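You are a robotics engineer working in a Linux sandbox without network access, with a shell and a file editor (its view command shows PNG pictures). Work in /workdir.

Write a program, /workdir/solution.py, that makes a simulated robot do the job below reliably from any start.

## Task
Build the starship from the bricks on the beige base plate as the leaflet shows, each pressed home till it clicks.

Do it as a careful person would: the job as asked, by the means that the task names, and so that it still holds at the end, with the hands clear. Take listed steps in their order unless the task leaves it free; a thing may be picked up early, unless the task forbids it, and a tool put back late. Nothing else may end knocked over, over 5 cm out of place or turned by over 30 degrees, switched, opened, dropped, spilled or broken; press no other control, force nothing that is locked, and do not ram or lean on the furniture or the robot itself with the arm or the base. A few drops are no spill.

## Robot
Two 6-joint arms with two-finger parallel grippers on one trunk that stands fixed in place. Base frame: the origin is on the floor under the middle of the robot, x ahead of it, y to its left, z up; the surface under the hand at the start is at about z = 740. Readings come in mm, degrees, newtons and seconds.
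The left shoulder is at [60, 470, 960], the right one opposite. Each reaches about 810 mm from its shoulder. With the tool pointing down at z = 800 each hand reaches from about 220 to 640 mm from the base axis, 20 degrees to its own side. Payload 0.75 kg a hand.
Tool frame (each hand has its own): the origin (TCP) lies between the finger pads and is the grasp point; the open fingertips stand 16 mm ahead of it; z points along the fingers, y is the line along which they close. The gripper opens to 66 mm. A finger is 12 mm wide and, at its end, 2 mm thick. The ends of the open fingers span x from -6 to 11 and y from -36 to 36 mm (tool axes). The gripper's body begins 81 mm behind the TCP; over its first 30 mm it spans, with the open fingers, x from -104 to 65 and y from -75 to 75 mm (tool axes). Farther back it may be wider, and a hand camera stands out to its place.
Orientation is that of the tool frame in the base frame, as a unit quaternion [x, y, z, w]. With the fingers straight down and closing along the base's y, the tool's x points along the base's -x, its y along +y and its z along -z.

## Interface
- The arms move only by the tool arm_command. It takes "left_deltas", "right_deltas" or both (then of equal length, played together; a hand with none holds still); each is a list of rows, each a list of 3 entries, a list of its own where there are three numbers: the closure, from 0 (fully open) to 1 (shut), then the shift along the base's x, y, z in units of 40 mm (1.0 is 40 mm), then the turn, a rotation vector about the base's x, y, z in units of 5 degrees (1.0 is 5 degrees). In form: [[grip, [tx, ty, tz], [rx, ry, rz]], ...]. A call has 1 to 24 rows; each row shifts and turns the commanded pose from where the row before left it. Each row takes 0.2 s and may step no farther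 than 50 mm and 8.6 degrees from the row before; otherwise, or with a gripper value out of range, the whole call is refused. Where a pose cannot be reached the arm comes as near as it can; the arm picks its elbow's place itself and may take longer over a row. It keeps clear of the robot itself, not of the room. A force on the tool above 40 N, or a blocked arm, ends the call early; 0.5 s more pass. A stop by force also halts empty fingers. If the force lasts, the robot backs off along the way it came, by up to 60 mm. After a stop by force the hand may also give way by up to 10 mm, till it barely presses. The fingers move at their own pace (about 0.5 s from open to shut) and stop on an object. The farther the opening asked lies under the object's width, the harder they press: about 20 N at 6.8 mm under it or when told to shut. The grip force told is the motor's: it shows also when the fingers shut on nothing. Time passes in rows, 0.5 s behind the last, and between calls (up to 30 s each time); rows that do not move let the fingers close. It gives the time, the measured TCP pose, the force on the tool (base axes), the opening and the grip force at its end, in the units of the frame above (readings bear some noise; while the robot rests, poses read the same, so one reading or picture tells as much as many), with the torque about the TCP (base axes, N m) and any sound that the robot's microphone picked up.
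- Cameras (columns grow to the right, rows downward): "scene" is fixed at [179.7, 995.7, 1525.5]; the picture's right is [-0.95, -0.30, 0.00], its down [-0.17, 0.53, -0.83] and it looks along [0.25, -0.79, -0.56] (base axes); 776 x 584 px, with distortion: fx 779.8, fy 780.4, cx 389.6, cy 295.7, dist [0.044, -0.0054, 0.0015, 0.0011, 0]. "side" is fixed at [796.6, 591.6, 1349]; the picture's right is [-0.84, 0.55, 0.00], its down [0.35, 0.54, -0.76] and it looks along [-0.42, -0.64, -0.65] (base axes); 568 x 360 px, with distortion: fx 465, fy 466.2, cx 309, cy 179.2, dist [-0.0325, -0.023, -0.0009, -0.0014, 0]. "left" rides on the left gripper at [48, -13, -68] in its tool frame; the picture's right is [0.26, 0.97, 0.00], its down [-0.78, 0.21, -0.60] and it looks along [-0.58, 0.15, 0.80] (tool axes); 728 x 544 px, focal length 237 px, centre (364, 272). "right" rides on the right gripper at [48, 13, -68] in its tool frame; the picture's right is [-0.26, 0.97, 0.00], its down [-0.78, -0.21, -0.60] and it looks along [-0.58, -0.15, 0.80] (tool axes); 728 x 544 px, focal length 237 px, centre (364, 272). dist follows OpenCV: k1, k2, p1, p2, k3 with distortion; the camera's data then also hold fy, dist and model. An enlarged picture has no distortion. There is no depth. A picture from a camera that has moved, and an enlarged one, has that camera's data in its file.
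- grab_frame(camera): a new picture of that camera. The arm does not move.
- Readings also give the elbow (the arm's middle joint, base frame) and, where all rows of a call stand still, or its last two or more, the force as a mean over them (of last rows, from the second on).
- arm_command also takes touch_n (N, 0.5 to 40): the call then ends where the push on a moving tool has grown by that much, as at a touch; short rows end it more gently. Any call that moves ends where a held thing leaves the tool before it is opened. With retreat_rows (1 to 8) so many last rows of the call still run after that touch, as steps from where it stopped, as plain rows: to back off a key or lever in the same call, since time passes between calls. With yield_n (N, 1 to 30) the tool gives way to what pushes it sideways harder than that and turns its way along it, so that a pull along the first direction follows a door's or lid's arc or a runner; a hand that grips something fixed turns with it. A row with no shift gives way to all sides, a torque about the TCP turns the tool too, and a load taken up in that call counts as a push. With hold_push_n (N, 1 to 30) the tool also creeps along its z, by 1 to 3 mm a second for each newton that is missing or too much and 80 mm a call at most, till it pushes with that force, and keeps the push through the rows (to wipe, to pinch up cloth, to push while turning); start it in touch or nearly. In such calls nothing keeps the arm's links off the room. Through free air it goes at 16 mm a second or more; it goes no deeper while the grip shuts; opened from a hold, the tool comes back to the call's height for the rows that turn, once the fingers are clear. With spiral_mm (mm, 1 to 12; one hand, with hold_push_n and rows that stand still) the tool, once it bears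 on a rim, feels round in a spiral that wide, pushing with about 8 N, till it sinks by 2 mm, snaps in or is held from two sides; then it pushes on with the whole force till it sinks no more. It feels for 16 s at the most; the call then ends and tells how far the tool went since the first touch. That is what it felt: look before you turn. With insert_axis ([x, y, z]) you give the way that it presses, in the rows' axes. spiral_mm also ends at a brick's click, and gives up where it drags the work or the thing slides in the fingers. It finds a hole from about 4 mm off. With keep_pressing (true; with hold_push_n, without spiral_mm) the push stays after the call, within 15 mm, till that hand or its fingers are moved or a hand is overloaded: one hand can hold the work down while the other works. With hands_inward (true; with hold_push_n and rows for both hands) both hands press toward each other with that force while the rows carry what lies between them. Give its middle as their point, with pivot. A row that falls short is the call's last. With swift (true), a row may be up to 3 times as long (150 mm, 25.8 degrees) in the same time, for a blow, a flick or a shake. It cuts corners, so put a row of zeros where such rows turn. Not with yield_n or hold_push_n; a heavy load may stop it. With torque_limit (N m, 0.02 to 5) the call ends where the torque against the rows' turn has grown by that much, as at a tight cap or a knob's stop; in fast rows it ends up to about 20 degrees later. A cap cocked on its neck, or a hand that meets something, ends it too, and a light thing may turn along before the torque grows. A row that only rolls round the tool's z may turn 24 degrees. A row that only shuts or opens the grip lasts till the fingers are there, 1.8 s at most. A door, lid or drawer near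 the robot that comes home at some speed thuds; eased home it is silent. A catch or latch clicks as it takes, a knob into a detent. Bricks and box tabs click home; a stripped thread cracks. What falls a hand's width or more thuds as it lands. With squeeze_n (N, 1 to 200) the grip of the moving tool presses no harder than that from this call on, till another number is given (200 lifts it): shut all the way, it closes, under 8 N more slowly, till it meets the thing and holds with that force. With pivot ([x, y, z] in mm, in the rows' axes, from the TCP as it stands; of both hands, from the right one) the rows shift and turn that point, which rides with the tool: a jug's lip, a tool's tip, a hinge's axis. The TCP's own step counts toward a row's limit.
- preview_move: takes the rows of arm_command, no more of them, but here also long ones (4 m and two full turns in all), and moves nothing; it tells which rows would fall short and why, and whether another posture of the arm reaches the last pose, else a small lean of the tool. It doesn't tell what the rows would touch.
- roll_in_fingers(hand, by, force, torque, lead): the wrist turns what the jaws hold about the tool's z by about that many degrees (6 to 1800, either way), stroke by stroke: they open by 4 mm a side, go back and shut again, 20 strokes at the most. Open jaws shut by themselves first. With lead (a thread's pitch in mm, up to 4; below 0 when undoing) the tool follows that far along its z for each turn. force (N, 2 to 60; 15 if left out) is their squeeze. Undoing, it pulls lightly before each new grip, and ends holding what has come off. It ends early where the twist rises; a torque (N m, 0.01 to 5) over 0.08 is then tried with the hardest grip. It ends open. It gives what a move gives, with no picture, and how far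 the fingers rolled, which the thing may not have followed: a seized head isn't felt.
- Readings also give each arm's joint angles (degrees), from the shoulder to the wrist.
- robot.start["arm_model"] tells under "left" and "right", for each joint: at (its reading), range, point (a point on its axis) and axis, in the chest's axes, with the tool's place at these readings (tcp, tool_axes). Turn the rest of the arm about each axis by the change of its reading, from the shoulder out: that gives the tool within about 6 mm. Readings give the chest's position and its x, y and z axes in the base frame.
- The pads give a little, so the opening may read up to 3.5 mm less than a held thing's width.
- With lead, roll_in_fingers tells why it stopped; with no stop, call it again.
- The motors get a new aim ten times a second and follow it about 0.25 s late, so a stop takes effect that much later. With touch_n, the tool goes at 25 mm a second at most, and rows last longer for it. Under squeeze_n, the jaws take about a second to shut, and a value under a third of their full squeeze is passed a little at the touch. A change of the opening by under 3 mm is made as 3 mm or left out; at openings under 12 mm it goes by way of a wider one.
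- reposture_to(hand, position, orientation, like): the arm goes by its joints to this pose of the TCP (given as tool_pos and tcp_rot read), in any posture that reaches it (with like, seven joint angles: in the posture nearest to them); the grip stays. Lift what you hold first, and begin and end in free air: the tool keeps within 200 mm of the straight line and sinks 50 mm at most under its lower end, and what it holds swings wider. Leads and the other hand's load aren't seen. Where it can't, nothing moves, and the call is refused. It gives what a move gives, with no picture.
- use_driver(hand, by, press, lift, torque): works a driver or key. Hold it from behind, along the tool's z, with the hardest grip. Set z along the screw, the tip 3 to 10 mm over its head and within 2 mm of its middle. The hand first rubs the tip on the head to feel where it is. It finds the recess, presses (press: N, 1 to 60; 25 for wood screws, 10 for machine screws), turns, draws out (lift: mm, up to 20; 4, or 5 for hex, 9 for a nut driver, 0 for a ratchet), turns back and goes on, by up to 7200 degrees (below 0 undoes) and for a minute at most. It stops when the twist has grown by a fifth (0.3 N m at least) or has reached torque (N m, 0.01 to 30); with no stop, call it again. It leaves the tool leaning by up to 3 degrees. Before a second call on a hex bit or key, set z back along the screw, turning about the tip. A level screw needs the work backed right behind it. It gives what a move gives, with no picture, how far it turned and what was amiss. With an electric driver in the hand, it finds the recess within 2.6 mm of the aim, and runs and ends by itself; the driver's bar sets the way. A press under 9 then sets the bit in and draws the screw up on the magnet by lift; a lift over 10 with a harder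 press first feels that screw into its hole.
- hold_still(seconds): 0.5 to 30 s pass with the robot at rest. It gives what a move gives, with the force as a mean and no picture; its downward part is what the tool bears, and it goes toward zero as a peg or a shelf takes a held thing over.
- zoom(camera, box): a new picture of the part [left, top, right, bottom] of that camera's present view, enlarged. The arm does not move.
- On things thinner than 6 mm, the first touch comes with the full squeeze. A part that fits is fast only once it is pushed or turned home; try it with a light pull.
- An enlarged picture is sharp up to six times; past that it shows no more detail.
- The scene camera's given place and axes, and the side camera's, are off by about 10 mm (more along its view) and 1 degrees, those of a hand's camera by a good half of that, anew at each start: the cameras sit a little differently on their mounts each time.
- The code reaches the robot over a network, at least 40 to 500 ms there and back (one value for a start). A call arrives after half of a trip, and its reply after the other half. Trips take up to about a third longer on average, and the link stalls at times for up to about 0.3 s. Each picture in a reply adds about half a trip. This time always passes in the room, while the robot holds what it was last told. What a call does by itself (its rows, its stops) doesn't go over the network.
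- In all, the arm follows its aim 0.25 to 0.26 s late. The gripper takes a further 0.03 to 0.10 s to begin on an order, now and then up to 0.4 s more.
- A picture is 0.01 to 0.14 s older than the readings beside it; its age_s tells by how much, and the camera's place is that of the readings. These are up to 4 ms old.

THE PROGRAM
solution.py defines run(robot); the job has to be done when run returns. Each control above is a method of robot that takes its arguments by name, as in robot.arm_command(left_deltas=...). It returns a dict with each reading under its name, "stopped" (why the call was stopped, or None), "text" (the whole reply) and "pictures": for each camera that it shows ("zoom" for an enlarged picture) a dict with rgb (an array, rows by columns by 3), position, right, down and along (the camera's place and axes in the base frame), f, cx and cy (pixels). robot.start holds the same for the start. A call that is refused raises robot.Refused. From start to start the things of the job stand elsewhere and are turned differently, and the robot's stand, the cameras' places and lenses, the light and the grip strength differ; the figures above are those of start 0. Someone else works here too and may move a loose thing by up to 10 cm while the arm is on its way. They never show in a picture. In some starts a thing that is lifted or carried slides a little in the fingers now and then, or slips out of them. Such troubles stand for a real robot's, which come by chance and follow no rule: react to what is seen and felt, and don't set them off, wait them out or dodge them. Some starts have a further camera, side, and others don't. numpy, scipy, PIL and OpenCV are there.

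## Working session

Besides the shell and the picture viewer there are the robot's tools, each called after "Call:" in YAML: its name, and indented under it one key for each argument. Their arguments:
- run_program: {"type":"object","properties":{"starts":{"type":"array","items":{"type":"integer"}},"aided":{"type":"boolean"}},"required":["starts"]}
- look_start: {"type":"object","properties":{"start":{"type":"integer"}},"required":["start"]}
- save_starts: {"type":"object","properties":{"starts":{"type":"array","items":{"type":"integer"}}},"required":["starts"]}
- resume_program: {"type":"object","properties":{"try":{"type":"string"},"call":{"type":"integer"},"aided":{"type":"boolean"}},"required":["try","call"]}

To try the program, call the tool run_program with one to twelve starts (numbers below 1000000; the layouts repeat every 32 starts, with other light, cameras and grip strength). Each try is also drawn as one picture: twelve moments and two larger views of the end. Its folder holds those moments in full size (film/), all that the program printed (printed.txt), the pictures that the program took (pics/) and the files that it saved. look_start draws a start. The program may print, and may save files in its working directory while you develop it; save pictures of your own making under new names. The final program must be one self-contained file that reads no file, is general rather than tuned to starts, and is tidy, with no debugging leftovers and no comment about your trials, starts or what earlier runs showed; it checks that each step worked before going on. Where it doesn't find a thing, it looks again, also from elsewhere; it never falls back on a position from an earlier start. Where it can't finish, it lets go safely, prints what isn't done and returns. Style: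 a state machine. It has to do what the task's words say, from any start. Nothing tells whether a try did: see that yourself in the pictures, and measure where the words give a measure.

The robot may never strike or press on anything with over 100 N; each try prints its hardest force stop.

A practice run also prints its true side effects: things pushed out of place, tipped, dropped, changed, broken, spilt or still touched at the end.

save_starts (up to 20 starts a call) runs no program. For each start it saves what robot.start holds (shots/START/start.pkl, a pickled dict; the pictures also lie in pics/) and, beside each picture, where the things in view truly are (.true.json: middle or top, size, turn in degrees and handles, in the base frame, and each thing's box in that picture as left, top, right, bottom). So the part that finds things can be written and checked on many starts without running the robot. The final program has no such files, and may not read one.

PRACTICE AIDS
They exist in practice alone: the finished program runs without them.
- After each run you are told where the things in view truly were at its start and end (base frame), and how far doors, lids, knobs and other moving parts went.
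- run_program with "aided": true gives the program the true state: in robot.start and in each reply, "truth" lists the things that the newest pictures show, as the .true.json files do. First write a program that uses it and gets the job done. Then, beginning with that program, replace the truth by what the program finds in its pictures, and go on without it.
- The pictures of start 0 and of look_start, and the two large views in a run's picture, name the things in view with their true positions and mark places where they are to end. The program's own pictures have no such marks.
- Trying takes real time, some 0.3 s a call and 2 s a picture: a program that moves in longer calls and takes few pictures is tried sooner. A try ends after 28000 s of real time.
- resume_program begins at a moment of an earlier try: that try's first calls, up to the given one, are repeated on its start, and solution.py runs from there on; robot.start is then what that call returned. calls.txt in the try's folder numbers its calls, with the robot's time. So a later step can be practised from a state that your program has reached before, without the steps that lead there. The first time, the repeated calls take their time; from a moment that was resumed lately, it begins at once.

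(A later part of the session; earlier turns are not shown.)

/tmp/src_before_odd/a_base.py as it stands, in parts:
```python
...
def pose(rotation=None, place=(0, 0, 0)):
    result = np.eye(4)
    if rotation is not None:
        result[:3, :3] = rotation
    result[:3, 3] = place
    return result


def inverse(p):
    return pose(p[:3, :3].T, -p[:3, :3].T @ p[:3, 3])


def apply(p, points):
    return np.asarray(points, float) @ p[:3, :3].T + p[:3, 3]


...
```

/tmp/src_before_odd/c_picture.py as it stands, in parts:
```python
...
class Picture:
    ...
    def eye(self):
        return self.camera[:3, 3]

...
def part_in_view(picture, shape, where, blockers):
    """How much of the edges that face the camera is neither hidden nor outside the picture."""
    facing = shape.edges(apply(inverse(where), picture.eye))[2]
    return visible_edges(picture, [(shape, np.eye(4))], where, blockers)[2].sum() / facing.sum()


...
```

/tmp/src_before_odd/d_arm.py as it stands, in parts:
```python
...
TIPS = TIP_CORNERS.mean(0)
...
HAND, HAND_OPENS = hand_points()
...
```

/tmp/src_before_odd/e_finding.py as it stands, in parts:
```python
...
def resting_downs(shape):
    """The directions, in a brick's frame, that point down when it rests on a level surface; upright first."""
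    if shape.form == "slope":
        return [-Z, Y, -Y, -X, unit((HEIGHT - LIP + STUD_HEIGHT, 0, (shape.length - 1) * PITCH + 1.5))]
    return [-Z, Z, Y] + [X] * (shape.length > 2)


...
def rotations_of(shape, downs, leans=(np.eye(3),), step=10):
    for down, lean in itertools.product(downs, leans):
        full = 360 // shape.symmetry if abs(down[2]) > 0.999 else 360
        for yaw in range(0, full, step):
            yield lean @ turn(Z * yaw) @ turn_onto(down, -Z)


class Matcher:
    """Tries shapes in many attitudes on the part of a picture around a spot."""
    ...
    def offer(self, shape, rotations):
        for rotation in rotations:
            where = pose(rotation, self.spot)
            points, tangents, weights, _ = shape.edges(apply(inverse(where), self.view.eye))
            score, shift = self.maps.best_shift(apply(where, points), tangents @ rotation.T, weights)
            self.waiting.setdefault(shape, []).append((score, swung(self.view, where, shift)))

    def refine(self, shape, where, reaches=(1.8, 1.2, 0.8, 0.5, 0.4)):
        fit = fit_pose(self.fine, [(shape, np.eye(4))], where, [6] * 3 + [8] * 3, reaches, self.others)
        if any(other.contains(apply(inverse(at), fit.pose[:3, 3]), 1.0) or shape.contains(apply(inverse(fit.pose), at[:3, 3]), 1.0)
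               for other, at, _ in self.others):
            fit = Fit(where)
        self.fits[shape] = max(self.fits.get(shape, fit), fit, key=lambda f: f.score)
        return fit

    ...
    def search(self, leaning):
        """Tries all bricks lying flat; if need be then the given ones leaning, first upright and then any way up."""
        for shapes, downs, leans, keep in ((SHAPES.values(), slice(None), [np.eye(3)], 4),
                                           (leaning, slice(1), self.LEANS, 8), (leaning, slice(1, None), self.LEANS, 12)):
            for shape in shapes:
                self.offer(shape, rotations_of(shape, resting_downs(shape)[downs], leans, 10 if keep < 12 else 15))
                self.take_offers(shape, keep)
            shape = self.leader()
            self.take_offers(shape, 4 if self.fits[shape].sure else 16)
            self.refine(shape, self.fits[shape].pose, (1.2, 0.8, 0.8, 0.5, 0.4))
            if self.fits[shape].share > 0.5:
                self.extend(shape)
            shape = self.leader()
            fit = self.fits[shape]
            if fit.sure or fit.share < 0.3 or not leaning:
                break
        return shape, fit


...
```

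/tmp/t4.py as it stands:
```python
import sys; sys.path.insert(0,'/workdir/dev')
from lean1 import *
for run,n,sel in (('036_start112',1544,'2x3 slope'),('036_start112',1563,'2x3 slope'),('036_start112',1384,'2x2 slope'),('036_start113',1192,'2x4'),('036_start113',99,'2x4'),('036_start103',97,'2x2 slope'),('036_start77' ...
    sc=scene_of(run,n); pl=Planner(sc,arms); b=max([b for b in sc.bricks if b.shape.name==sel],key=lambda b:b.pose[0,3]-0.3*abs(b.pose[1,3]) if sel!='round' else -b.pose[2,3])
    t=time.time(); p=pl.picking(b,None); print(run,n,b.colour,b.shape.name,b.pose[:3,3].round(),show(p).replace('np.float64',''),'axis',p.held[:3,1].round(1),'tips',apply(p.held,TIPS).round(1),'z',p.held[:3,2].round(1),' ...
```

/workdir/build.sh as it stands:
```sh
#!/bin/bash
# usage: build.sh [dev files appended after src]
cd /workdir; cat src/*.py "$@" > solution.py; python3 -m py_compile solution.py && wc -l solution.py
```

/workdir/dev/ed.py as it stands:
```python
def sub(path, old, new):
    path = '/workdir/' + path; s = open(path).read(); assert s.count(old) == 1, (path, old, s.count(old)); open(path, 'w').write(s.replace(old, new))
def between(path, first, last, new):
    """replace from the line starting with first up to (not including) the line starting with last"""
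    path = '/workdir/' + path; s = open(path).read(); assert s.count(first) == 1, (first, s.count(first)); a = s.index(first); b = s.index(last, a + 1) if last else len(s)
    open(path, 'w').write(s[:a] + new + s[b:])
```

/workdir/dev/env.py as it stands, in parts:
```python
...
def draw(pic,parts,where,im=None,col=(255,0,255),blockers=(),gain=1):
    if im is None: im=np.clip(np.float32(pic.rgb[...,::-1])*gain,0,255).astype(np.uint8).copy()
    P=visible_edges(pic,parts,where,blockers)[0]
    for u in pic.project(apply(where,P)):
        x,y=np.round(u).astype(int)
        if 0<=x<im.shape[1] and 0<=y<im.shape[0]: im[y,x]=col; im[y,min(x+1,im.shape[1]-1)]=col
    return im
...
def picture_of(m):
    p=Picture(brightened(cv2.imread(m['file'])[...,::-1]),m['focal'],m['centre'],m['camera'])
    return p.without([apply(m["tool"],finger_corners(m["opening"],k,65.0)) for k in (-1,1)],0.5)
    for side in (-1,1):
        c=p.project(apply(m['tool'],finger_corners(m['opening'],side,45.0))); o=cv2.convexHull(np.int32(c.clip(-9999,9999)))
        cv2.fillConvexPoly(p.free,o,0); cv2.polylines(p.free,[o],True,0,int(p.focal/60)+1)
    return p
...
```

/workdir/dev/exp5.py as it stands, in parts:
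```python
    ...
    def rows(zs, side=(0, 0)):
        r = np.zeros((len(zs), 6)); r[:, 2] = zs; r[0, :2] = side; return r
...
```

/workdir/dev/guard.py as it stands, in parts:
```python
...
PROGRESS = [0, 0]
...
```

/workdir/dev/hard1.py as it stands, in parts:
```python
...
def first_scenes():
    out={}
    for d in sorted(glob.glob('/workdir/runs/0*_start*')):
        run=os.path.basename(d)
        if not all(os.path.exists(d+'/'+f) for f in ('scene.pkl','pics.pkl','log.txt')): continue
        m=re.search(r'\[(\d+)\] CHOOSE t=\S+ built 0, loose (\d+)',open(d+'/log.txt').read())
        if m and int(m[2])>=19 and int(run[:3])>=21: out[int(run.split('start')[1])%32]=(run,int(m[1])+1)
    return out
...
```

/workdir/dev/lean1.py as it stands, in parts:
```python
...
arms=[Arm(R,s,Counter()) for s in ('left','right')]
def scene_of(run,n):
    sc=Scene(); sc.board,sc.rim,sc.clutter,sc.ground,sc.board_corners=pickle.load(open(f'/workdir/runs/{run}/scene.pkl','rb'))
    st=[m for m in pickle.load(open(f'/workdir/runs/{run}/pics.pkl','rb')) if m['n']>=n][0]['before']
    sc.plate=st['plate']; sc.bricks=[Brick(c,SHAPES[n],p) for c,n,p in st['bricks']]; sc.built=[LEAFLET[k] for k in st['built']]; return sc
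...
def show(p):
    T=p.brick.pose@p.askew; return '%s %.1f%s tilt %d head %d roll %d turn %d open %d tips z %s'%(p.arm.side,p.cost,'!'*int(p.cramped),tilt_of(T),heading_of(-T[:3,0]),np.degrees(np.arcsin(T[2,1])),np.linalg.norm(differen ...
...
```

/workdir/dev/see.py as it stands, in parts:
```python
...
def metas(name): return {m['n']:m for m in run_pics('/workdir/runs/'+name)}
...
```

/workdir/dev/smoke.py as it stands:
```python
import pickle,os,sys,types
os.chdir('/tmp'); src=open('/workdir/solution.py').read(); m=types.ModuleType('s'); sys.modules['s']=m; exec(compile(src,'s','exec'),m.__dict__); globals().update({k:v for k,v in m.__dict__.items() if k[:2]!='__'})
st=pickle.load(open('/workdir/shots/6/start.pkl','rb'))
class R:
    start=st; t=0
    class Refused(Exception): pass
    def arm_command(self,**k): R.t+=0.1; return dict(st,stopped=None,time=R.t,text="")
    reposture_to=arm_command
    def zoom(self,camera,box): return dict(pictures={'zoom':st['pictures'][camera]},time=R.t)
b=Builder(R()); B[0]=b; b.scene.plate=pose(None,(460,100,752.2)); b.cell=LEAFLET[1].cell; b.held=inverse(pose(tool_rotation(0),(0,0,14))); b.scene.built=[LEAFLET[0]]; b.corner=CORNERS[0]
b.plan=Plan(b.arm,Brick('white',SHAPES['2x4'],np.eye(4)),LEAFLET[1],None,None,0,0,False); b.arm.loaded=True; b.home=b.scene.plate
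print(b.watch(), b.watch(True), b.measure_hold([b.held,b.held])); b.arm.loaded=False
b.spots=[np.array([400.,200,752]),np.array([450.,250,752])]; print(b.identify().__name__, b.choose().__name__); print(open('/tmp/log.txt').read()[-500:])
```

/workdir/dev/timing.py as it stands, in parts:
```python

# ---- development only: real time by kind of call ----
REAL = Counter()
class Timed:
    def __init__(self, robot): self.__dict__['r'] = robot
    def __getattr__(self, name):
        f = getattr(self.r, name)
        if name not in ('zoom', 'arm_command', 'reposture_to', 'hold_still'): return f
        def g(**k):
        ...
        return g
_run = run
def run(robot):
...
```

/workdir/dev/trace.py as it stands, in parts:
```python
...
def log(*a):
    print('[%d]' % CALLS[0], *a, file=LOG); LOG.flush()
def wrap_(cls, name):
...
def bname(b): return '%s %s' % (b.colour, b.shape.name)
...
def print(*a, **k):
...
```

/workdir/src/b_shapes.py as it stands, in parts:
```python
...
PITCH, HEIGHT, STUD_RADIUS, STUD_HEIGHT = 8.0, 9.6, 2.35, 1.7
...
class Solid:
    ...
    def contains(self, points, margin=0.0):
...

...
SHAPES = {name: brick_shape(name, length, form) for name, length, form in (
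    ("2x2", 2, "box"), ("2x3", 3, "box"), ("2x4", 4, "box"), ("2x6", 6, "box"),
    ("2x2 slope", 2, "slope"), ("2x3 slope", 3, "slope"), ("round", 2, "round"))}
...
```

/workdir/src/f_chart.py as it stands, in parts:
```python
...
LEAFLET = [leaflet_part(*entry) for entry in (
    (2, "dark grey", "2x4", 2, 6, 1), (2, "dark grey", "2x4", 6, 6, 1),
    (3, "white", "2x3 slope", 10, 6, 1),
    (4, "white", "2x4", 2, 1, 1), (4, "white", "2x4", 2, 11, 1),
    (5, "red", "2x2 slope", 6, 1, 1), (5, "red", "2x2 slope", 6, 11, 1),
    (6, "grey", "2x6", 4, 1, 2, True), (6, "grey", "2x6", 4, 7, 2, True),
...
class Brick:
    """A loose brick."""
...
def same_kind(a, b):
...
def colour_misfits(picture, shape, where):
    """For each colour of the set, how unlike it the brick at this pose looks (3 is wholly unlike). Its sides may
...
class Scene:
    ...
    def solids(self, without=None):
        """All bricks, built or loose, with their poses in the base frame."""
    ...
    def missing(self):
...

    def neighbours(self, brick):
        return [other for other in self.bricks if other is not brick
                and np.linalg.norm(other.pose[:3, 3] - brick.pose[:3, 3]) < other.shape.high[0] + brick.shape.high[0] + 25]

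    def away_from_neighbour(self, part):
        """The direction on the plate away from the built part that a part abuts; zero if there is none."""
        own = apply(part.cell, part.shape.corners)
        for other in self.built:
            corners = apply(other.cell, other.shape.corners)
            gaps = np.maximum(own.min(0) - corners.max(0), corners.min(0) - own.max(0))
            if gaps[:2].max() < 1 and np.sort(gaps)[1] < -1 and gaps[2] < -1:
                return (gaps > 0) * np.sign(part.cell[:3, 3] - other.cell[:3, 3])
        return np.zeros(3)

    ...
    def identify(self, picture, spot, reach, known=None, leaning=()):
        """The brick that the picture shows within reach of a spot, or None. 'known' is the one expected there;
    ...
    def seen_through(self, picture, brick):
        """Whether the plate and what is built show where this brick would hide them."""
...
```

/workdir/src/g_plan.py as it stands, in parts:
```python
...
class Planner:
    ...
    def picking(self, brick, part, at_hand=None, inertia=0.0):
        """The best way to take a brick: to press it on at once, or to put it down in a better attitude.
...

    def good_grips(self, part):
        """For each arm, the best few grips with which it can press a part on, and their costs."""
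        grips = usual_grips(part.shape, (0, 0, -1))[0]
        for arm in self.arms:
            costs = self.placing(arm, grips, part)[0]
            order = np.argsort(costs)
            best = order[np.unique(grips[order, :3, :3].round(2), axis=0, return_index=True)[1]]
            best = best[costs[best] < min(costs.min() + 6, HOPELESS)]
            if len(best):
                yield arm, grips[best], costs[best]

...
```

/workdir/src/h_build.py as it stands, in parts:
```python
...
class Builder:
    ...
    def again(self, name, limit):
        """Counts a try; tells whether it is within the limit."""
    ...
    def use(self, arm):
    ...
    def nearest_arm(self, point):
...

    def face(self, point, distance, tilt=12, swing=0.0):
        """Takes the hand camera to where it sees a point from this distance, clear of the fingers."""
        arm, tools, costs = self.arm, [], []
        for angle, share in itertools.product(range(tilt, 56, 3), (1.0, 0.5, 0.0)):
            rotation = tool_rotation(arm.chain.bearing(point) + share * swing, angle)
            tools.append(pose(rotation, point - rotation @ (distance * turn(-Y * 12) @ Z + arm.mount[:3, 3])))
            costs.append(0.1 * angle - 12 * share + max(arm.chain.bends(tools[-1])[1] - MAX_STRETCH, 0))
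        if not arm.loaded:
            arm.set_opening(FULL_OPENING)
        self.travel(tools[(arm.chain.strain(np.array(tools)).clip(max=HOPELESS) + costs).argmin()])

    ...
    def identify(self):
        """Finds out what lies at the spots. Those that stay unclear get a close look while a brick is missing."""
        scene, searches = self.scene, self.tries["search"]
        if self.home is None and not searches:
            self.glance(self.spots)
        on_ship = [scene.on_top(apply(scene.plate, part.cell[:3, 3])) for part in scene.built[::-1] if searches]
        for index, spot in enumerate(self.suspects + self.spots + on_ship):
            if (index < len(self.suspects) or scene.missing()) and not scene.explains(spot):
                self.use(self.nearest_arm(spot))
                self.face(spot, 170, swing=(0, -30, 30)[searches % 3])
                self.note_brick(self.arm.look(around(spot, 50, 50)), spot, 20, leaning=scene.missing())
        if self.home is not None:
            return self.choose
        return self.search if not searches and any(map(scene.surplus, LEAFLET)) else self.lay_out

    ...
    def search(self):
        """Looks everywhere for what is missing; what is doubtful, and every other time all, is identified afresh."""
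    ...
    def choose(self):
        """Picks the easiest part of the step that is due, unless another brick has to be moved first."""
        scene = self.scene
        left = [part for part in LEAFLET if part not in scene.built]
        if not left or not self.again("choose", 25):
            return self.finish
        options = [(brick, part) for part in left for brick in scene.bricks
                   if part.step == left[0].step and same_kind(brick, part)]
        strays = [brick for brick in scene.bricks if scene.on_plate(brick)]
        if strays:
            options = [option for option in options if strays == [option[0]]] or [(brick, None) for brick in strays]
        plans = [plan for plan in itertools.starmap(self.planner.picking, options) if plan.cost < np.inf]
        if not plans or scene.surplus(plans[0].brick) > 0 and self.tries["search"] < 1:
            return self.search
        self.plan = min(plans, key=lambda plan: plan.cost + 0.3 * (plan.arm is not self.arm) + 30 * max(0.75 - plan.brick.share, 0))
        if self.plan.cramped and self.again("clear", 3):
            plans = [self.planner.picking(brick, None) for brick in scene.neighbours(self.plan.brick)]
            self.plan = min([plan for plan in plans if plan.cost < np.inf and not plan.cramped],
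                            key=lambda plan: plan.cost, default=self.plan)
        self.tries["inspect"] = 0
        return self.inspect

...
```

```bash
cd /workdir/dev; python3 - <<'E'
from ed import *
between('src/g_plan.py','        for x, (depth, cost) in itertools.product(range(across','    return [np.array(column) for column in zip(*rows)]\n\n\ndef grips_for','''        for x, depth in itertools.product(range(across.min() + 1, across.max(), 2), (3, 4.5, 6.5, 9)):
            covered = along[np.abs(across - x) < 5]
            bite = np.count_nonzero(covered < covered.min() + depth - 1.2)
            hold = rotation @ (x, STUD_HEIGHT / 2 * axis[2], covered.min() + depth)
            rows.append((pose(rotation, hold - rotation @ TIPS), hold,
                         4 + 180 / bite + 0.3 * np.linalg.norm(hold - shape.mass_centre)))
''')
E
python3 /tmp/t4.py; timeout 500 python3 hard1.py | grep -B1 "^  " | grep -v "^--"
```

```text
036_start112 1544 white 2x3 slope [608. -33. 752.] right 41.1 tilt 38 head 21 roll 11 turn 11 open 34 tips z [(744.7), (751.6)] axis [1. 0. 0.] tips [-0.   1.2 -1.7] z [ 0.  -0.9 -0.3] 0.3s
036_start112 1563 white 2x3 slope [616. -19. 745.] right 137.7! tilt 44 head 57 roll 0 turn 45 open 41 tips z [(743.8), (743.8)] axis [0. 1. 0.] tips [-2.4  0.   2.5] z [ 0.7  0.  -0.7] 0.1s
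036_start112 1384 red 2x2 slope [629. 121. 742.] left 84.3 tilt 40 head 13 roll 0 turn 45 open 41 tips z [(740.7), (740.7)] axis [ 0. -1.  0.] tips [-3.4 -0.   2.2] z [-0.6 -0.  -0.8] 0.3s
036_start113 1192 red 2x4 [641.  29. 754.] left 51.5 tilt 44 head -38 roll 0 turn 15 open 44 tips z [(752.8), (752.8)] axis [1. 0. 0.] tips [ 0.  -2.   2.5] z [ 0.  -0.7 -0.7] 0.3s
036_start113 99 red 2x4 [641.  30. 754.] left 109.6! tilt 49 head -54 roll 0 turn 0 open 40 tips z [(755.4), (755.4)] axis [1. 0. 0.] tips [-0.   3.3  5.4] z [ 0.  -0.8 -0.6] 0.1s
036_start103 97 red 2x2 slope [628.  19. 748.] left 68.9 tilt 45 head -47 roll 0 turn 14 open 23 tips z [(750.3), (750.3)] axis [0. 0. 1.] tips [5.9 2.  0.8] z [-0.7  0.7  0. ] 0.1s
036_start77 105 dark grey 2x4 [634.  72. 746.] left 50.2 tilt 39 head -14 roll 0 turn 14 open 44 tips z [(743.8), (743.8)] axis [-1.  0.  0.] tips [ 0.  -1.6 -0.5] z [ 0.  -0.6  0.8] 0.1s
036_start66 105 red 2x2 slope [721. 297. 745.] left 24.6 tilt 40 head -33 roll 0 turn 29 open 33 tips z [(743.8), (743.8)] axis [0. 1. 0.] tips [2.6 0.  2.2] z [ 0.6  0.  -0.8] 0.0s
035_start90 110 black round [310. 151. 745.] left 7.0 tilt 0 head -73 roll 0 turn 0 open 24 tips z [(743.8), (743.8)] axis [ 0.5 -0.9  0. ] tips [ 0. -0. -1.] z [ 0.  0. -1.] 0.1s
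036_start123 97 red 2x2 slope [623. 104. 748.] left 53.1 tilt 39 head -67 roll 0 turn 0 open 20 tips z [(750.3), (750.3)] axis [0. 0. 1.] tips [-0.4 -5.6  0.8] z [0.6 0.8 0. ] 0.1s
0 ('035_start64', 102)
     blue 2x2 slope [638. 147. 744.] down [ 0.6 -0.   0.8]: left 46.7 tilt 34 head -65 roll 0 turn 15 open 28
1 ('032_start33', 135)
     white 2x3 slope [600.  14. 754.] down [ 0. -0. -1.]: left 33.7 tilt 39 head -33 roll 0 turn 45 open 41
2 ('036_start66', 105)
     red 2x2 slope [615. -18. 754.] down [ 0. -0. -1.]: right 39.6 tilt 44 head 40 roll 0 turn 29 open 33
4 ('035_start68', 98)
     white 2x3 slope [624. 142. 749.] down [-0.  -0.6 -0.8]: left 36.6 tilt 25 head 1 roll 0 turn 0 open 32
7 ('036_start103', 97)
     red 2x2 slope [628.  19. 748.] down [-1. -0.  0.]: left 68.9 tilt 45 head -47 roll 0 turn 14 open 23
     blue 2x2 slope [641. 220. 744.] down [ 0.6 -0.   0.8]: left 42.6 tilt 29 head -62 roll 0 turn 15 open 28
9 ('032_start41', 103)
     red 2x2 slope [ 334. -248.  744.] down [ 0.6 -0.   0.8]: right 39.9 tilt -30 head -97 roll 0 turn 0 open 24
13 ('036_start77', 105)
     dark grey 2x4 [634.  72. 746.] down [ 0. -0.  1.]: left 50.2 tilt 39 head -14 roll 0 turn 14 open 44
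     red 2x2 slope [617. 134. 748.] down [ 0. -1. -0.]: left 40.4 tilt 40 head -69 roll 0 turn 14 open 23
15 ('035_start79', 104)
     white 2x4 [306.  -2. 747.] down [ 0. -0.  1.]: right 35.0 tilt 0 head 87 roll 0 turn 0 open 24
16 ('036_start112', 115)
     white 2x3 slope [608. -34. 752.] down [-0.4 -0.5 -0.8]: right 40.5 tilt 38 head 23 roll 12 turn 12 open 34
17 ('036_start113', 99)
     red 2x4 [641.  30. 754.] down [ 0. -0. -1.]: left 109.6! tilt 49 head -54 roll 0 turn 0 open 40
26 ('035_start90', 110)
     white 2x2 slope [638. 259. 748.] down [-0.  1.  0.]: left 40.6 tilt 14 head 21 roll 0 turn 14 open 28
     black round [501. 281. 746.] down [ 0.  0. -1.]: left 79.7! tilt 0 head 3 roll 0 turn 0 open 24
27 ('036_start123', 97)
     red 2x2 slope [623. 104. 748.] down [ 0.  1. -0.]: left 53.1 tilt 39 head -67 roll 0 turn 0 open 20
```

```bash
cd /workdir/dev; cat > hard2.py <<'E'
"""Plays the order of picks through on each layout's first scene and lists the hard ones."""
from hard1 import *
S=first_scenes()
for k in ([int(a) for a in sys.argv[1:]] or sorted(S)):
    sc=scene_of(*S[k]); pl=Planner(sc,arms); rows=[]
    while len(sc.built)<19:
        left=[p for p in LEAFLET if p not in sc.built]
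        plans=[(pl.picking(b,None),p) for p in left for b in sc.bricks if p.step==left[0].step and same_kind(b,p)]
        if not plans: rows.append('     no brick for %s'%left[0]); sc.built.append(left[0]); continue
        p,part=min(plans,key=lambda e:e[0].cost); b=p.brick
        if p.cost>42 or p.cramped: rows.append('     step %d %s %s %s down %s: %s'%(part.step,b.colour,b.shape.name,b.pose[:3,3].round(),(-b.pose[2,:3]).round(1),show(p).split(' tips')[0]))
        sc.bricks.remove(b); sc.built.append(part)
    if rows: print(k,S[k]); print('\n'.join(rows),flush=True)
E
timeout 570 python3 hard2.py
```

```text
0 ('035_start64', 102)
     step 11 blue 2x2 slope [638. 147. 744.] down [ 0.6 -0.   0.8]: left 46.7 tilt 34 head -65 roll 0 turn 15 open 28
7 ('036_start103', 97)
     step 11 blue 2x2 slope [641. 220. 744.] down [ 0.6 -0.   0.8]: left 42.6 tilt 29 head -62 roll 0 turn 15 open 28
     step 12 red 2x2 slope [628.  19. 748.] down [-1. -0.  0.]: left 68.9 tilt 45 head -47 roll 0 turn 14 open 23
13 ('036_start77', 105)
     step 2 dark grey 2x4 [634.  72. 746.] down [ 0. -0.  1.]: left 50.2 tilt 39 head -14 roll 0 turn 14 open 44
14 ('028_start14', 95)
     no brick for the grey 2x6 of step 6
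16 ('036_start112', 115)
     step 13 white 2x3 slope [608. -34. 752.] down [-0.4 -0.5 -0.8]: right 47.5 tilt 38 head 23 roll 12 turn 12 open 34
17 ('036_start113', 99)
     step 10 red 2x4 [641.  30. 754.] down [ 0. -0. -1.]: left 50.7 tilt 44 head -39 roll 0 turn 14 open 44
26 ('035_start90', 110)
     step 9 black round [501. 281. 746.] down [ 0.  0. -1.]: left 79.7! tilt 0 head 3 roll 0 turn 0 open 24
27 ('036_start123', 97)
     step 12 red 2x2 slope [623. 104. 748.] down [ 0.  1. -0.]: left 53.1 tilt 39 head -67 roll 0 turn 0 open 20
```

```bash
cd /workdir/dev; cat see.py | head -40; cat > /tmp/t5.py <<'E'
import sys; sys.path.insert(0,'/workdir/dev')
from lean1 import *
import see
def test(run,n,spot):
    m=[m for m in see.metas(run) if m['n']==n][0]; pic=see.picture_of(m); sc=scene_of(run,n); spot=np.array(spot,float)
    mt=Matcher(pic,spot,20,sc.solids()); shape,fit=mt.search(sc.missing())
    print(run,n,[s.name for s in sc.missing()],'leader',shape.name,'%.2f w%.2f s%.0f'%(fit.share,fit.weakest,fit.score),fit.sure,fit.pose[:3,3].round(),(-fit.pose[2,:3]).round(1))
    for s in sc.missing():
        f=mt.fits[s]; b=Brick('white',s,f.pose); print('   ',s.name,'%.2f w%.2f s%.0f'%(f.share,f.weakest,f.score),f.pose[:3,3].round(),(-f.pose[2,:3]).round(1),'in view %.2f'%part_in_view(pic,s,f.pose,mt.others),sc.seen_through(pic,b),{k:round(v,1) for k,v in colour_misfits(mt.fine,s,f.pose).items()})
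    return draw(pic,[(shape,np.eye(4))],fit.pose)
ims=[test('036_start66',1704,(562,1,758)),test('036_start66',1735,(562,1,758)),test('036_start77',1422,(503,-29,758))]
cv2.imwrite('/tmp/v.png',np.hstack([cv2.resize(i,(640,480)) for i in ims]))
E
python3 /tmp/t5.py; grep -n "id .*\[5[56].\. *[0-9]*\. 75[89]" ../runs/036_start66/log.txt | cut -c1-120; sed -n '/^class Fit/,$p' ../src/c_picture.py
```

```text
"""see.py RUN_START n1 n2 ... : pictures of a run with the fits drawn in"""
from env import *
def parts_of(m): return [(PLATE,np.eye(4))]+[(LEAFLET[k].shape,LEAFLET[k].cell) for k in m['before']['built']]
def overlay(m,plain=False):
    p=picture_of(m); im=np.clip(p.rgb[...,::-1],0,255).astype(np.uint8).copy()
    if plain: return im
    if 'plate' in m: draw(p,parts_of(m),m['plate'],im,(255,255,0))
    if 'fit' in m: draw(p.unmasked(),[(SHAPES[m['before']['brick'][1]],np.eye(4))],m['fit'],im)
    if m.get('found'): draw(p,[(SHAPES[m['found'][1]],np.eye(4))],m['found'][2],im)
    if 'spot' in m: cv2.circle(im,tuple(np.int32(p.project(m['spot']))),4,(0,255,255),1)
    return im
def metas(name): return {m['n']:m for m in run_pics('/workdir/runs/'+name)}
if __name__=='__main__':
    ims=[];L=[]; plain='-p' in sys.argv; cols=3; scale=0.66
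    for a in sys.argv[1:]:
        if a.startswith('-c'): cols=int(a[2:]); scale=min(1,2/cols)
        elif a=='-p': pass
        elif '_' in a: M=metas(a); run=a
        else: m=M[int(a)]; ims.append(overlay(m,plain)); L.append('%s %s %s'%(run.split('start')[1],a,m['tag']))
    mont(ims,'/tmp/v.png',cols,scale,L)
226:[329]    id 329 [551.  36. 759.] white 2x3 slope 0.74 [ 0.1 -0.  -0. ] down [-0. -0. -1.] 1.4s
1185:[1704]    id 1704 [562.   1. 758.] none 4.0s
1186:[1706]    id 1706 [557.   5. 759.] none 4.4s
1195:[1735]    id 1735 [562.   1. 758.] none 5.1s
1246:[1844]    id 1844 [562.   1. 758.] none 4.8s
class Fit:
    pose: np.ndarray
    score: float = -1e9     # mm of edge found, less a toll for what is missing
    share: float = 0.0      # part of all edges that is found
    outline: float = 0.0    # the same for the bodies' own edges, without studs
    weakest: float = 0.0    # the same for those of the outline's edges that run in the worst direction

    @property
    def sure(self):
        return self.share > 0.7 and self.weakest > 0.56


def rate_pose(picture, parts, where, blockers=(), slack=0.25):
    """How well the edges of the parts, at this pose, lie on edges in the picture."""
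    points, tangents, weights, detail, _ = visible_edges(picture, parts, where, blockers)
    if len(points) < 8:
        return Fit(where)
    reach = max(1.2, slack * picture.scale_at(where[:3, 3]))
    _, normals, offsets, beliefs = search_edges(picture, apply(where, points), tangents @ where[:3, :3].T, 1.5 * reach)
    found = beliefs * np.exp(-0.5 * (offsets / reach) ** 2)

    def share(counted):
        return (weights * counted) @ found / max(weights @ counted, 1e-6)

    weakest = min(share(~detail * (normals @ (np.cos(a), np.sin(a))) ** 6) for a in np.arange(8) * np.pi / 8)
    return Fit(where, weights @ (found - 0.5), share(np.ones(len(found))), share(~detail), weakest)


def fit_pose(picture, parts, where, spread, reaches, blockers=(), prior=None, details=True):
    """Moves a group of solids till its edges lie on the picture's.

    spread: how far (mm, degrees; six numbers or a stiffness matrix) the pose may be from the prior.
    reaches: how far, in mm, edges are looked for in each round.
    """
    prior = where if prior is None else prior
    stiffness = np.diag(1 / np.square(spread)) if np.ndim(spread) == 1 else spread
    scale = picture.scale_at(where[:3, 3])
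    for index, reach in enumerate(reaches):
        if index == 0 or len(parts) == 1:
            local, tangents, weights, _, _ = visible_edges(picture, parts, where, blockers, details)
        if len(local) < 8:
            return Fit(where)
        reach, points = max(1.5, reach * scale), apply(where, local)
        _, normals, offsets, beliefs = search_edges(picture, points, tangents @ where[:3, :3].T, reach)
        rates = pixel_rates(picture, points, normals)
        jacobian = np.c_[rates, np.radians(np.cross(points - where[:3, 3], rates))]
        step, drift = np.zeros(6), difference(where, prior)
        for tolerance in reach * np.array([0.7, 0.4, 0.25, 0.2]):
            misfit = (offsets - jacobian @ step) / max(tolerance, 0.5)
            trust = weights * beliefs ** 2 / (1 + misfit ** 2) ** 2 / max(1.0, 0.4 * reach) ** 2
            step = np.linalg.solve(jacobian.T * trust @ jacobian + stiffness,
                                   jacobian.T @ (trust * offsets) - stiffness @ drift)
        where = nudged(where, step)
    return rate_pose(picture, parts, where, blockers)


class EdgeMaps:
    """A picture's edges, sorted by direction and widened, for trying many poses at once."""
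    DIRECTIONS = 12

    def __init__(self, picture, widen, reach, toll=0.4):
        self.picture, self.reach = picture, reach
        gx, gy = picture.slopes()
        xx, xy, yy = (gx * gx).sum(2), (gx * gy).sum(2), (gy * gy).sum(2)
        maps = []
        for a in np.arange(self.DIRECTIONS) * np.pi / self.DIRECTIONS:
            along = xx * np.cos(a) ** 2 + 2 * xy * np.cos(a) * np.sin(a) + yy * np.sin(a) ** 2
            found = belief(np.sqrt(np.maximum(along - 5 * (xx + yy - along), 0))).astype(np.float32)
            if widen > 1:
                found = cv2.dilate(found, np.ones((widen, widen), np.uint8))
            found = (cv2.GaussianBlur(found, (0, 0), 0.7) - toll) * picture.free
            maps.append(np.pad(found, reach))
        self.windows = np.lib.stride_tricks.sliding_window_view(np.array(maps), (2 * reach + 1,) * 2, axis=(1, 2))

    def scores(self, points, tangents, weights):
        """The score of these edge points for each shift of up to 'reach' pixels."""
        pixels = self.picture.project(points)
        along = self.picture.project(points + 0.1 * tangents) - pixels
        direction = np.round(np.arctan2(along[:, 0], -along[:, 1]) / np.pi * self.DIRECTIONS).astype(int)
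        pixels = np.round(pixels).astype(int)
        inside = ((pixels >= 0) & (pixels < self.picture.size)).all(1)
        windows = self.windows[direction[inside] % self.DIRECTIONS, pixels[inside, 1], pixels[inside, 0]]
        return np.tensordot(np.float32(weights[inside]), windows, 1)

    def best_shift(self, points, tangents, weights):
        scores = self.scores(points, tangents, weights)
        row, column = np.unravel_index(scores.argmax(), scores.shape)
        return scores[row, column], np.array([column, row]) - self.reach
Traceback (most recent call last):
  File "/tmp/t5.py", line 11, in <module>
    ims=[test('036_start66',1704,(562,1,758)),test('036_start66',1735,(562,1,758)),test('036_start77',1422,(503,-29,758))]
         ~~~~^^^^^^^^^^^^^^^^^^^^^^^^^^^^^^^^
  File "/tmp/t5.py", line 5, in test
    m=[m for m in see.metas(run) if m['n']==n][0]; pic=see.picture_of(m); sc=scene_of(run,n); spot=np.array(spot,float)
                                    ~^^^^^
TypeError: 'int' object is not subscriptable
```

View /tmp/v.png

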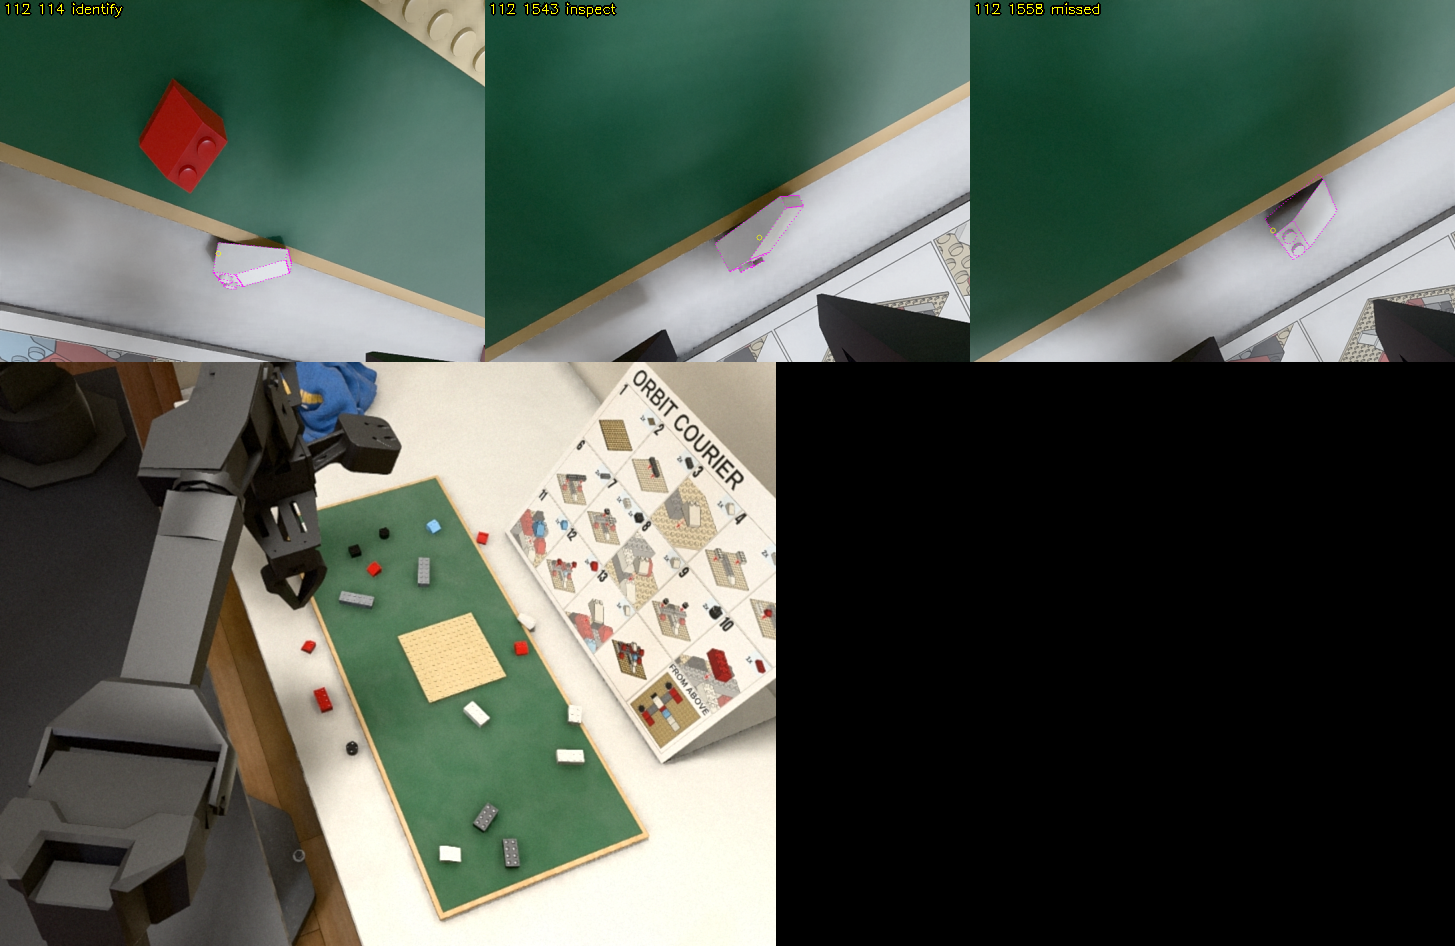

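```bash
cd /workdir/dev; sed -i "s/m=\[m for m in see.metas(run) if m\['n'\]==n\]\[0\]/m=see.metas(run)[n]/" /tmp/t5.py; python3 /tmp/t5.py
```

```text
036_start66 1704 ['2x3 slope'] leader 2x3 slope 0.56 w0.50 s6 False [565.   4. 759.] [-0.5  0.1 -0.9]
    2x3 slope 0.56 w0.50 s6 [565.   4. 759.] [-0.5  0.1 -0.9] in view 0.74 False {'red': np.float64(3.6), 'white': np.float64(0.6), 'grey': np.float64(1.4), 'dark grey': np.float64(2.1), 'black': np.float64(2.1), 'blue': np.float64(1.6)}
036_start66 1735 ['2x3 slope'] leader 2x3 slope 0.84 w0.71 s53 True [562.   5. 758.] [-0. -0. -1.]
    2x3 slope 0.84 w0.71 s53 [562.   5. 758.] [-0. -0. -1.] in view 1.00 False {'red': np.float64(3.0), 'white': np.float64(0.0), 'grey': np.float64(1.5), 'dark grey': np.float64(1.5), 'black': np.float64(1.5), 'blue': np.float64(1.0)}
036_start77 1422 ['2x2 slope'] leader 2x6 0.56 w0.09 s19 False [494. -12. 747.] [-0.  0. -1.]
    2x2 slope 0.52 w0.40 s2 [523. -46. 764.] [0.2 0.8 0.6] in view 1.00 True {'red': np.float64(11.0), 'white': np.float64(8.0), 'grey': np.float64(9.5), 'dark grey': np.float64(9.5), 'black': np.float64(9.5), 'blue': np.float64(9.0)}
```

View /tmp/v.png

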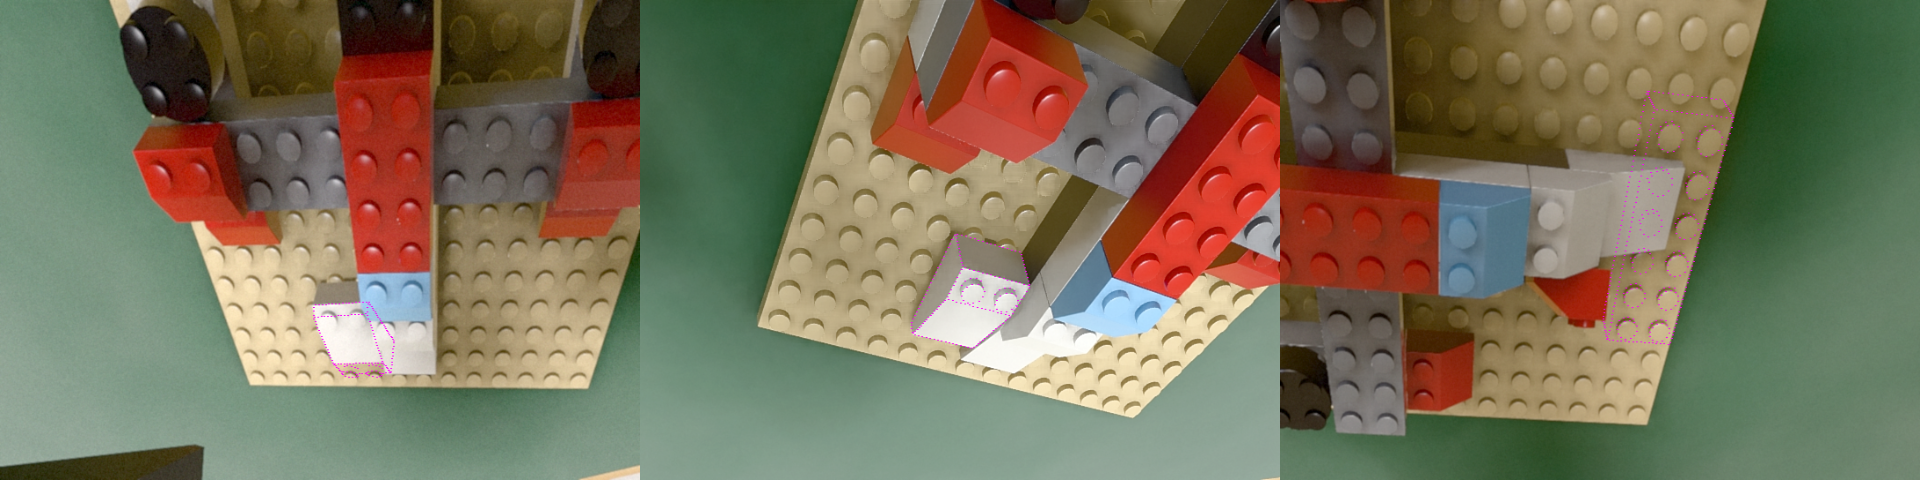

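```bash
cd /workdir/dev; cat > /tmp/t6.py <<'E'
import sys; sys.path.insert(0,'/workdir/dev')
from lean1 import *
import see
rng=np.random.default_rng(0)
def test(run,n,spot):
    m=see.metas(run)[n]; pic=see.picture_of(m); sc=scene_of(run,n); spot=np.array(m['spot'],float); print(run,n,spot)
    for k in range(6):
        s=spot+(k>0)*np.r_[rng.uniform(-3,3,2),0]
        mt=Matcher(pic,s,20,sc.solids()); shape=SHAPES['2x3 slope']; mt.offer(shape,rotations_of(shape,resting_downs(shape)))
        offers=sorted(mt.waiting[shape],key=lambda o:-o[0]); res=[mt.refine(shape,w).share for _,w in offers[:24]]
        b=sc.identify(pic,s,20,None,sc.missing())
        print('  first good offer',[i for i,r in enumerate(res) if r>0.72][:4],'identify',b and (b.colour,b.shape.name,round(b.share,2)))
test('036_start66',1735,0); test('036_start66',1844,0)
E
python3 /tmp/t6.py
```

```text
036_start66 1735 [561.68   1.34 757.59]
  first good offer [6] identify None
  first good offer [6] identify None
  first good offer [9] identify ('white', '2x3 slope', np.float64(0.84))
  first good offer [3] identify ('white', '2x3 slope', np.float64(0.84))
  first good offer [4, 17] identify ('white', '2x3 slope', np.float64(0.84))
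  first good offer [13] identify None
036_start66 1844 [561.96   1.25 757.76]
  first good offer [] identify None
  first good offer [] identify None
  first good offer [] identify None
  first good offer [] identify None
  first good offer [] identify None
  first good offer [] identify None
```

```bash
cd /workdir/dev; python3 - <<'E'
from ed import *
sub('src/e_finding.py','''        """Tries all bricks lying flat; if need be then the given ones leaning, first upright and then any way up."""
        for shapes, downs, leans, keep in ((SHAPES.values(), slice(None), [np.eye(3)], 4),
                                           (leaning, slice(1), self.LEANS, 8), (leaning, slice(1, None), self.LEANS, 12)):
''','''        """Tries all bricks lying flat; if need be then the given ones harder, leaning, and leaning any way up."""
        for shapes, downs, leans, keep in ((SHAPES.values(), slice(None), [np.eye(3)], 4), (leaning, slice(0), [], 14),
                                           (leaning, slice(1), self.LEANS, 8), (leaning, slice(1, None), self.LEANS, 12)):
''')
sub('src/h_build.py','''                self.use(self.nearest_arm(spot))
                self.face(spot, 170, swing=(0, -30, 30)[searches % 3])
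''','''                self.use(self.viewer(spot))
                self.face(spot, 170, swing=(0, -30, 30)[searches % 3])
''')
sub('src/h_build.py','''    def face(self, point,''','''    def viewer(self, spot):
        """The arm that looks at a spot. On the plate, where the ship may hide it, the arms take turns."""
        on_plate = np.linalg.norm((spot - self.scene.plate[:3, 3])[:2]) < 80
        return self.arms[(self.arms.index(self.nearest_arm(spot)) + on_plate * self.tries["search"]) % 2]

    def face(self, point,''')
between('src/f_chart.py','    def neighbours(self','    def away_from_neighbour','')
sub('src/g_plan.py','''    def good_grips(self, part):''','''    def in_the_way(self, brick, part):
        """The loose bricks that keep the hand from the best grip on this one."""
        loose, self.scene.bricks = self.scene.bricks, []
        plan, self.scene.bricks = self.picking(brick, part), loose
        hand = apply(brick.pose @ plan.askew, HAND + plan.opening / 2 * np.outer(HAND_OPENS, Y))
        return [other for other in loose if other is not brick and other.shape.contains(apply(inverse(other.pose), hand), 12).any()]

    def good_grips(self, part):''')
sub('src/h_build.py',"for brick in scene.neighbours(self.plan.brick)]","for brick in self.planner.in_the_way(self.plan.brick, self.plan.part)]")
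E
python3 /tmp/t6.py | head -7; cat > /tmp/t7.py <<'E'
import sys; sys.path.insert(0,'/workdir/dev')
from lean1 import *
sc=scene_of('036_start113',99); pl=Planner(sc,arms); b=[b for b in sc.bricks if b.colour=='red' and b.shape.name=='2x4'][0]
print([(o.colour,o.shape.name,o.pose[:3,3].round()) for o in pl.in_the_way(b,None)])
sc=scene_of('035_start90',110); pl=Planner(sc,arms); b=[b for b in sc.bricks if b.shape.name=='round' and b.pose[1,3]>250][0]
print(b.pose[:3,3],[(o.colour,o.shape.name,o.pose[:3,3].round()) for o in pl.in_the_way(b,None)], sc.board_corners)
E
python3 /tmp/t7.py; python3 summ.py 035_start90 | grep round;  cat guard.py; sed -n 1,200p trace.py | grep -n "picking\|def wrap_\|STATES\|for name in" 
```

```text
036_start66 1735 [561.68   1.34 757.59]
  first good offer [6] identify ('white', '2x3 slope', np.float64(0.84))
  first good offer [6] identify ('white', '2x3 slope', np.float64(0.84))
  first good offer [9] identify ('white', '2x3 slope', np.float64(0.84))
  first good offer [3] identify ('white', '2x3 slope', np.float64(0.84))
  first good offer [4, 17] identify ('white', '2x3 slope', np.float64(0.84))
  first good offer [13] identify ('white', '2x3 slope', np.float64(0.84))
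[('grey', '2x6', array([554.,  48., 754.]))]
[500.97 281.26 745.81] [] [[ 345.04 -264.65  749.  ]
 [ 360.74  376.64  749.  ]
 [ 612.84 -271.21  749.  ]
 [ 628.54  370.09  749.  ]]
 996 t1415 black round      9 l c2.0  t0   T0 Lhv 15* 21 |0.61| TAMP 24~ 33~ |0.76|
1041 t1471 black round      9 l c5.4  t15  T14 Lhhv* 15 |0.95| TAMP 24~ 33~ |1.21|

# ---- development only: abort guards ----
TIME_LIMIT = 4200.0
PROGRESS = [0, 0]
@wrap_(Builder, 'find_plate')
def _(inner, self):
    r = inner(self)
    if r is None: raise RuntimeError('plate lost')
    return r
@wrap_(Builder, 'again')
def _(inner, self, name, limit):
    t, n = self.arm.reply['time'], len(self.scene.built)
    if n > PROGRESS[0]: PROGRESS[:] = n, t
    if t - PROGRESS[1] > (800 if n else 1100): raise RuntimeError('no progress')
    return inner(self, name, limit)
10:def wrap_(cls, name):
```

```bash
cd /workdir; cat > dev/exp37.py <<'E'


# ---- experiment: only the hard bricks are taken, and put down again ----
@wrap_(Builder, 'choose')
def _(inner, self):
    sc = self.scene; TAG[0] = 'choose'; PROGRESS[1] = self.arm.reply['time']
    self.tries['choose'] += 1; self.tries['lost'] = 0
    plans = [self.planner.picking(b, None) for b in sc.bricks if b.moves < 3]
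    plans = [p for p in plans if 27 < p.cost < np.inf]
    log('HARD', len(sc.bricks), [(bname(p.brick), p.brick.pose[:3, 3].round().tolist(), round(float(p.cost)), bool(p.cramped)) for p in plans])
    if not plans or self.tries['choose'] > 9: return self.finish
    self.plan = max(plans, key=lambda p: p.cost)
    if self.plan.cramped and self.again("clear", 3):
        plans = [self.planner.picking(brick, None) for brick in self.planner.in_the_way(self.plan.brick, self.plan.part)]
        self.plan = min([plan for plan in plans if plan.cost < np.inf and not plan.cramped], key=lambda plan: plan.cost, default=self.plan)
    self.tries["inspect"] = 0
    return self.inspect
E
cat dev/trace.py | sed -n 1,40p | cut -c1-200; tail -32 dev/trace.py | cut -c1-220
```

```text
# ---- development only: logging ----
import pickle, time, traceback
np.set_printoptions(precision=1, suppress=True, linewidth=220)
LOG = open('log.txt', 'w'); PICS = []; T0 = time.time(); CALLS = [0]; TAG = ['']; B = [None]; STATS = Counter()
STOP_AFTER = 99; SNAPS = {}; RESUME = None
def log(*a):
    print('[%d]' % CALLS[0], *a, file=LOG); LOG.flush()
def wrap_(cls, name):
    def deco(f):
        inner = getattr(cls, name)
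        def g(self, *a, **k): return f(inner, self, *a, **k)
        g.__name__ = name; setattr(cls, name, g)
    return deco
def bname(b): return '%s %s' % (b.colour, b.shape.name)
def tilt_of(T): return np.degrees(np.arctan2(-T[2, 0], -T[2, 2]))
def scene_state():
    b = B[0]; s = b.scene
    return dict(plate=s.plate, built=[LEAFLET.index(p) for p in s.built], bricks=[(k.colour, k.shape.name, k.pose) for k in s.bricks], held=b.held, cell=b.cell, loaded=b.arm.loaded,
                brick=b.plan and (b.plan.brick.colour, b.plan.brick.shape.name, b.plan.brick.pose))
@wrap_(Arm, 'zoom')
def _(inner, self, box):
    p = inner(self, box)
    PICS.append(dict(n=CALLS[0], side=self.side, focal=p.focal, centre=p.centre, camera=p.camera, tool=self.tool, opening=self.opening,
                     joints=self.joints.copy(), offsets=self.offsets.copy(), mount=self.mount.copy(), tag=TAG[0], before=scene_state()))
    return p
@wrap_(Arm, 'note')
def _(inner, self, reply):
    if reply is not self.robot.start: CALLS[0] += 1
    inner(self, reply)
    if reply.get('heard'): log('     HEARD', reply['heard'])
    if reply.get('stopped'): log('     STOPPED', reply['stopped'][:110]); STATS['stop'] += 1
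    extra = {k: v for k, v in reply.items() if not k.startswith(('left', 'right', 'chest', 'text', 'time', 'truth', 'pictures', 'arm_model', 'heard', 'stop')) and v}
    if extra: log('     reply', str(extra)[:300])
    for line in reply.get('text', '').split('\n'):
        key = ''.join(c for c in line[:40] if c.isalpha())
        if key not in SEEN or 'short' in line or 'reach' in line: SEEN.add(key); log('     text', line[:200])
SEEN = set()
@wrap_(Arm, 'travel')
            info = 'built %d, loose %d' % (len(self.scene.built), len(self.scene.bricks))
            if self.home is not None: info += ' drift %s' % difference(self.scene.plate, self.home)[[0, 1, 5]]
            if len(self.scene.built) >= STOP_AFTER: return self.finish
        if name == 'survey': info = '%s %s' % (self.arms[0].offsets, self.arms[1].offsets)
        if name == 'accept': info = str(dict(self.sounds))
        if name not in ('hook', 'level', 'press', 'verify', 'weigh', 'decide'): log(name.upper(), 't=%d' % self.arm.reply['time'], info)
        try: r = inner(self)
        except Dropped: raise
        except Exception: log(traceback.format_exc()); print('EXC', name, traceback.format_exc()[-200:]); raise
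        if name == 'lay_out':
            log('   home', difference(self.home, self.scene.plate), 'cost %.1f' % self.planner.plate_cost(self.home), 'missing', [bname(p) for p in LEAFLET if sum(same_kind(p, b) for b in self.scene.bricks) < sum(same_ki
            s = self.scene; pickle.dump((s.board, s.rim, s.clutter, s.ground, s.board_corners), open('scene.pkl', 'wb'))
        return r
for name_ in 'calibrate_cameras calibrate_arms survey identify lay_out lost search choose inspect grasp missed weigh decide set_down dropped approach regrip land hook level press lift_off release verify tamp accept recov
import builtins
def print(*a, **k):
    if str(a[0]).startswith('Not done'): STATS['not done'] += 1
    else: builtins.print(*a, **k)
def run(robot):
    if RESUME:
        name, data, big = pickle.loads(zlib.decompress(base64.b64decode(RESUME))); b = thaw(data, big, robot); CALLS[0] = RESUME_CALL
        first = getattr(b, FIRST or name); log('resumed; joints off by', np.array(b.arm.reading('joint angles'))[Chain.MOVING] - b.arm.joints, list(robot.start))
        def once(): del b.calibrate_cameras; return first()
        b.calibrate_cameras = once
    else: b = Builder(robot)
    B[0] = b
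    try: b.run()
    except Exception: log(traceback.format_exc()); print('CRASH', traceback.format_exc()[-300:])
    finally:
        pickle.dump((SNAPS, zlib.compress(pickle.dumps({n: getattr(b.scene, n) for n in BIG}))), open('snaps.pkl', 'wb')); pickle.dump(PICS, open('pics.pkl', 'wb')); pickle.dump(MOVES, open('moves.pkl', 'wb'))
        line = 'built %d t=%d real=%d ' % (len(b.scene.built), b.arm.reply['time'], time.time() - T0) + ' '.join('%s=%d' % (k, STATS[k]) for k in 'grasp missed set_down dropped lost search regrip land hook level press li
        log(line); print(line)
```

```bash
cd /workdir; ./build.sh dev/snap.py dev/trace.py dev/guard.py dev/timing.py dev/exp37.py; cd dev; timeout 500 python3 smoke.py | tail -3
```

```text
2748 solution.py
[11]    id 11 [450. 250. 752.] none 0.7s
[11] HARD 0 []
```

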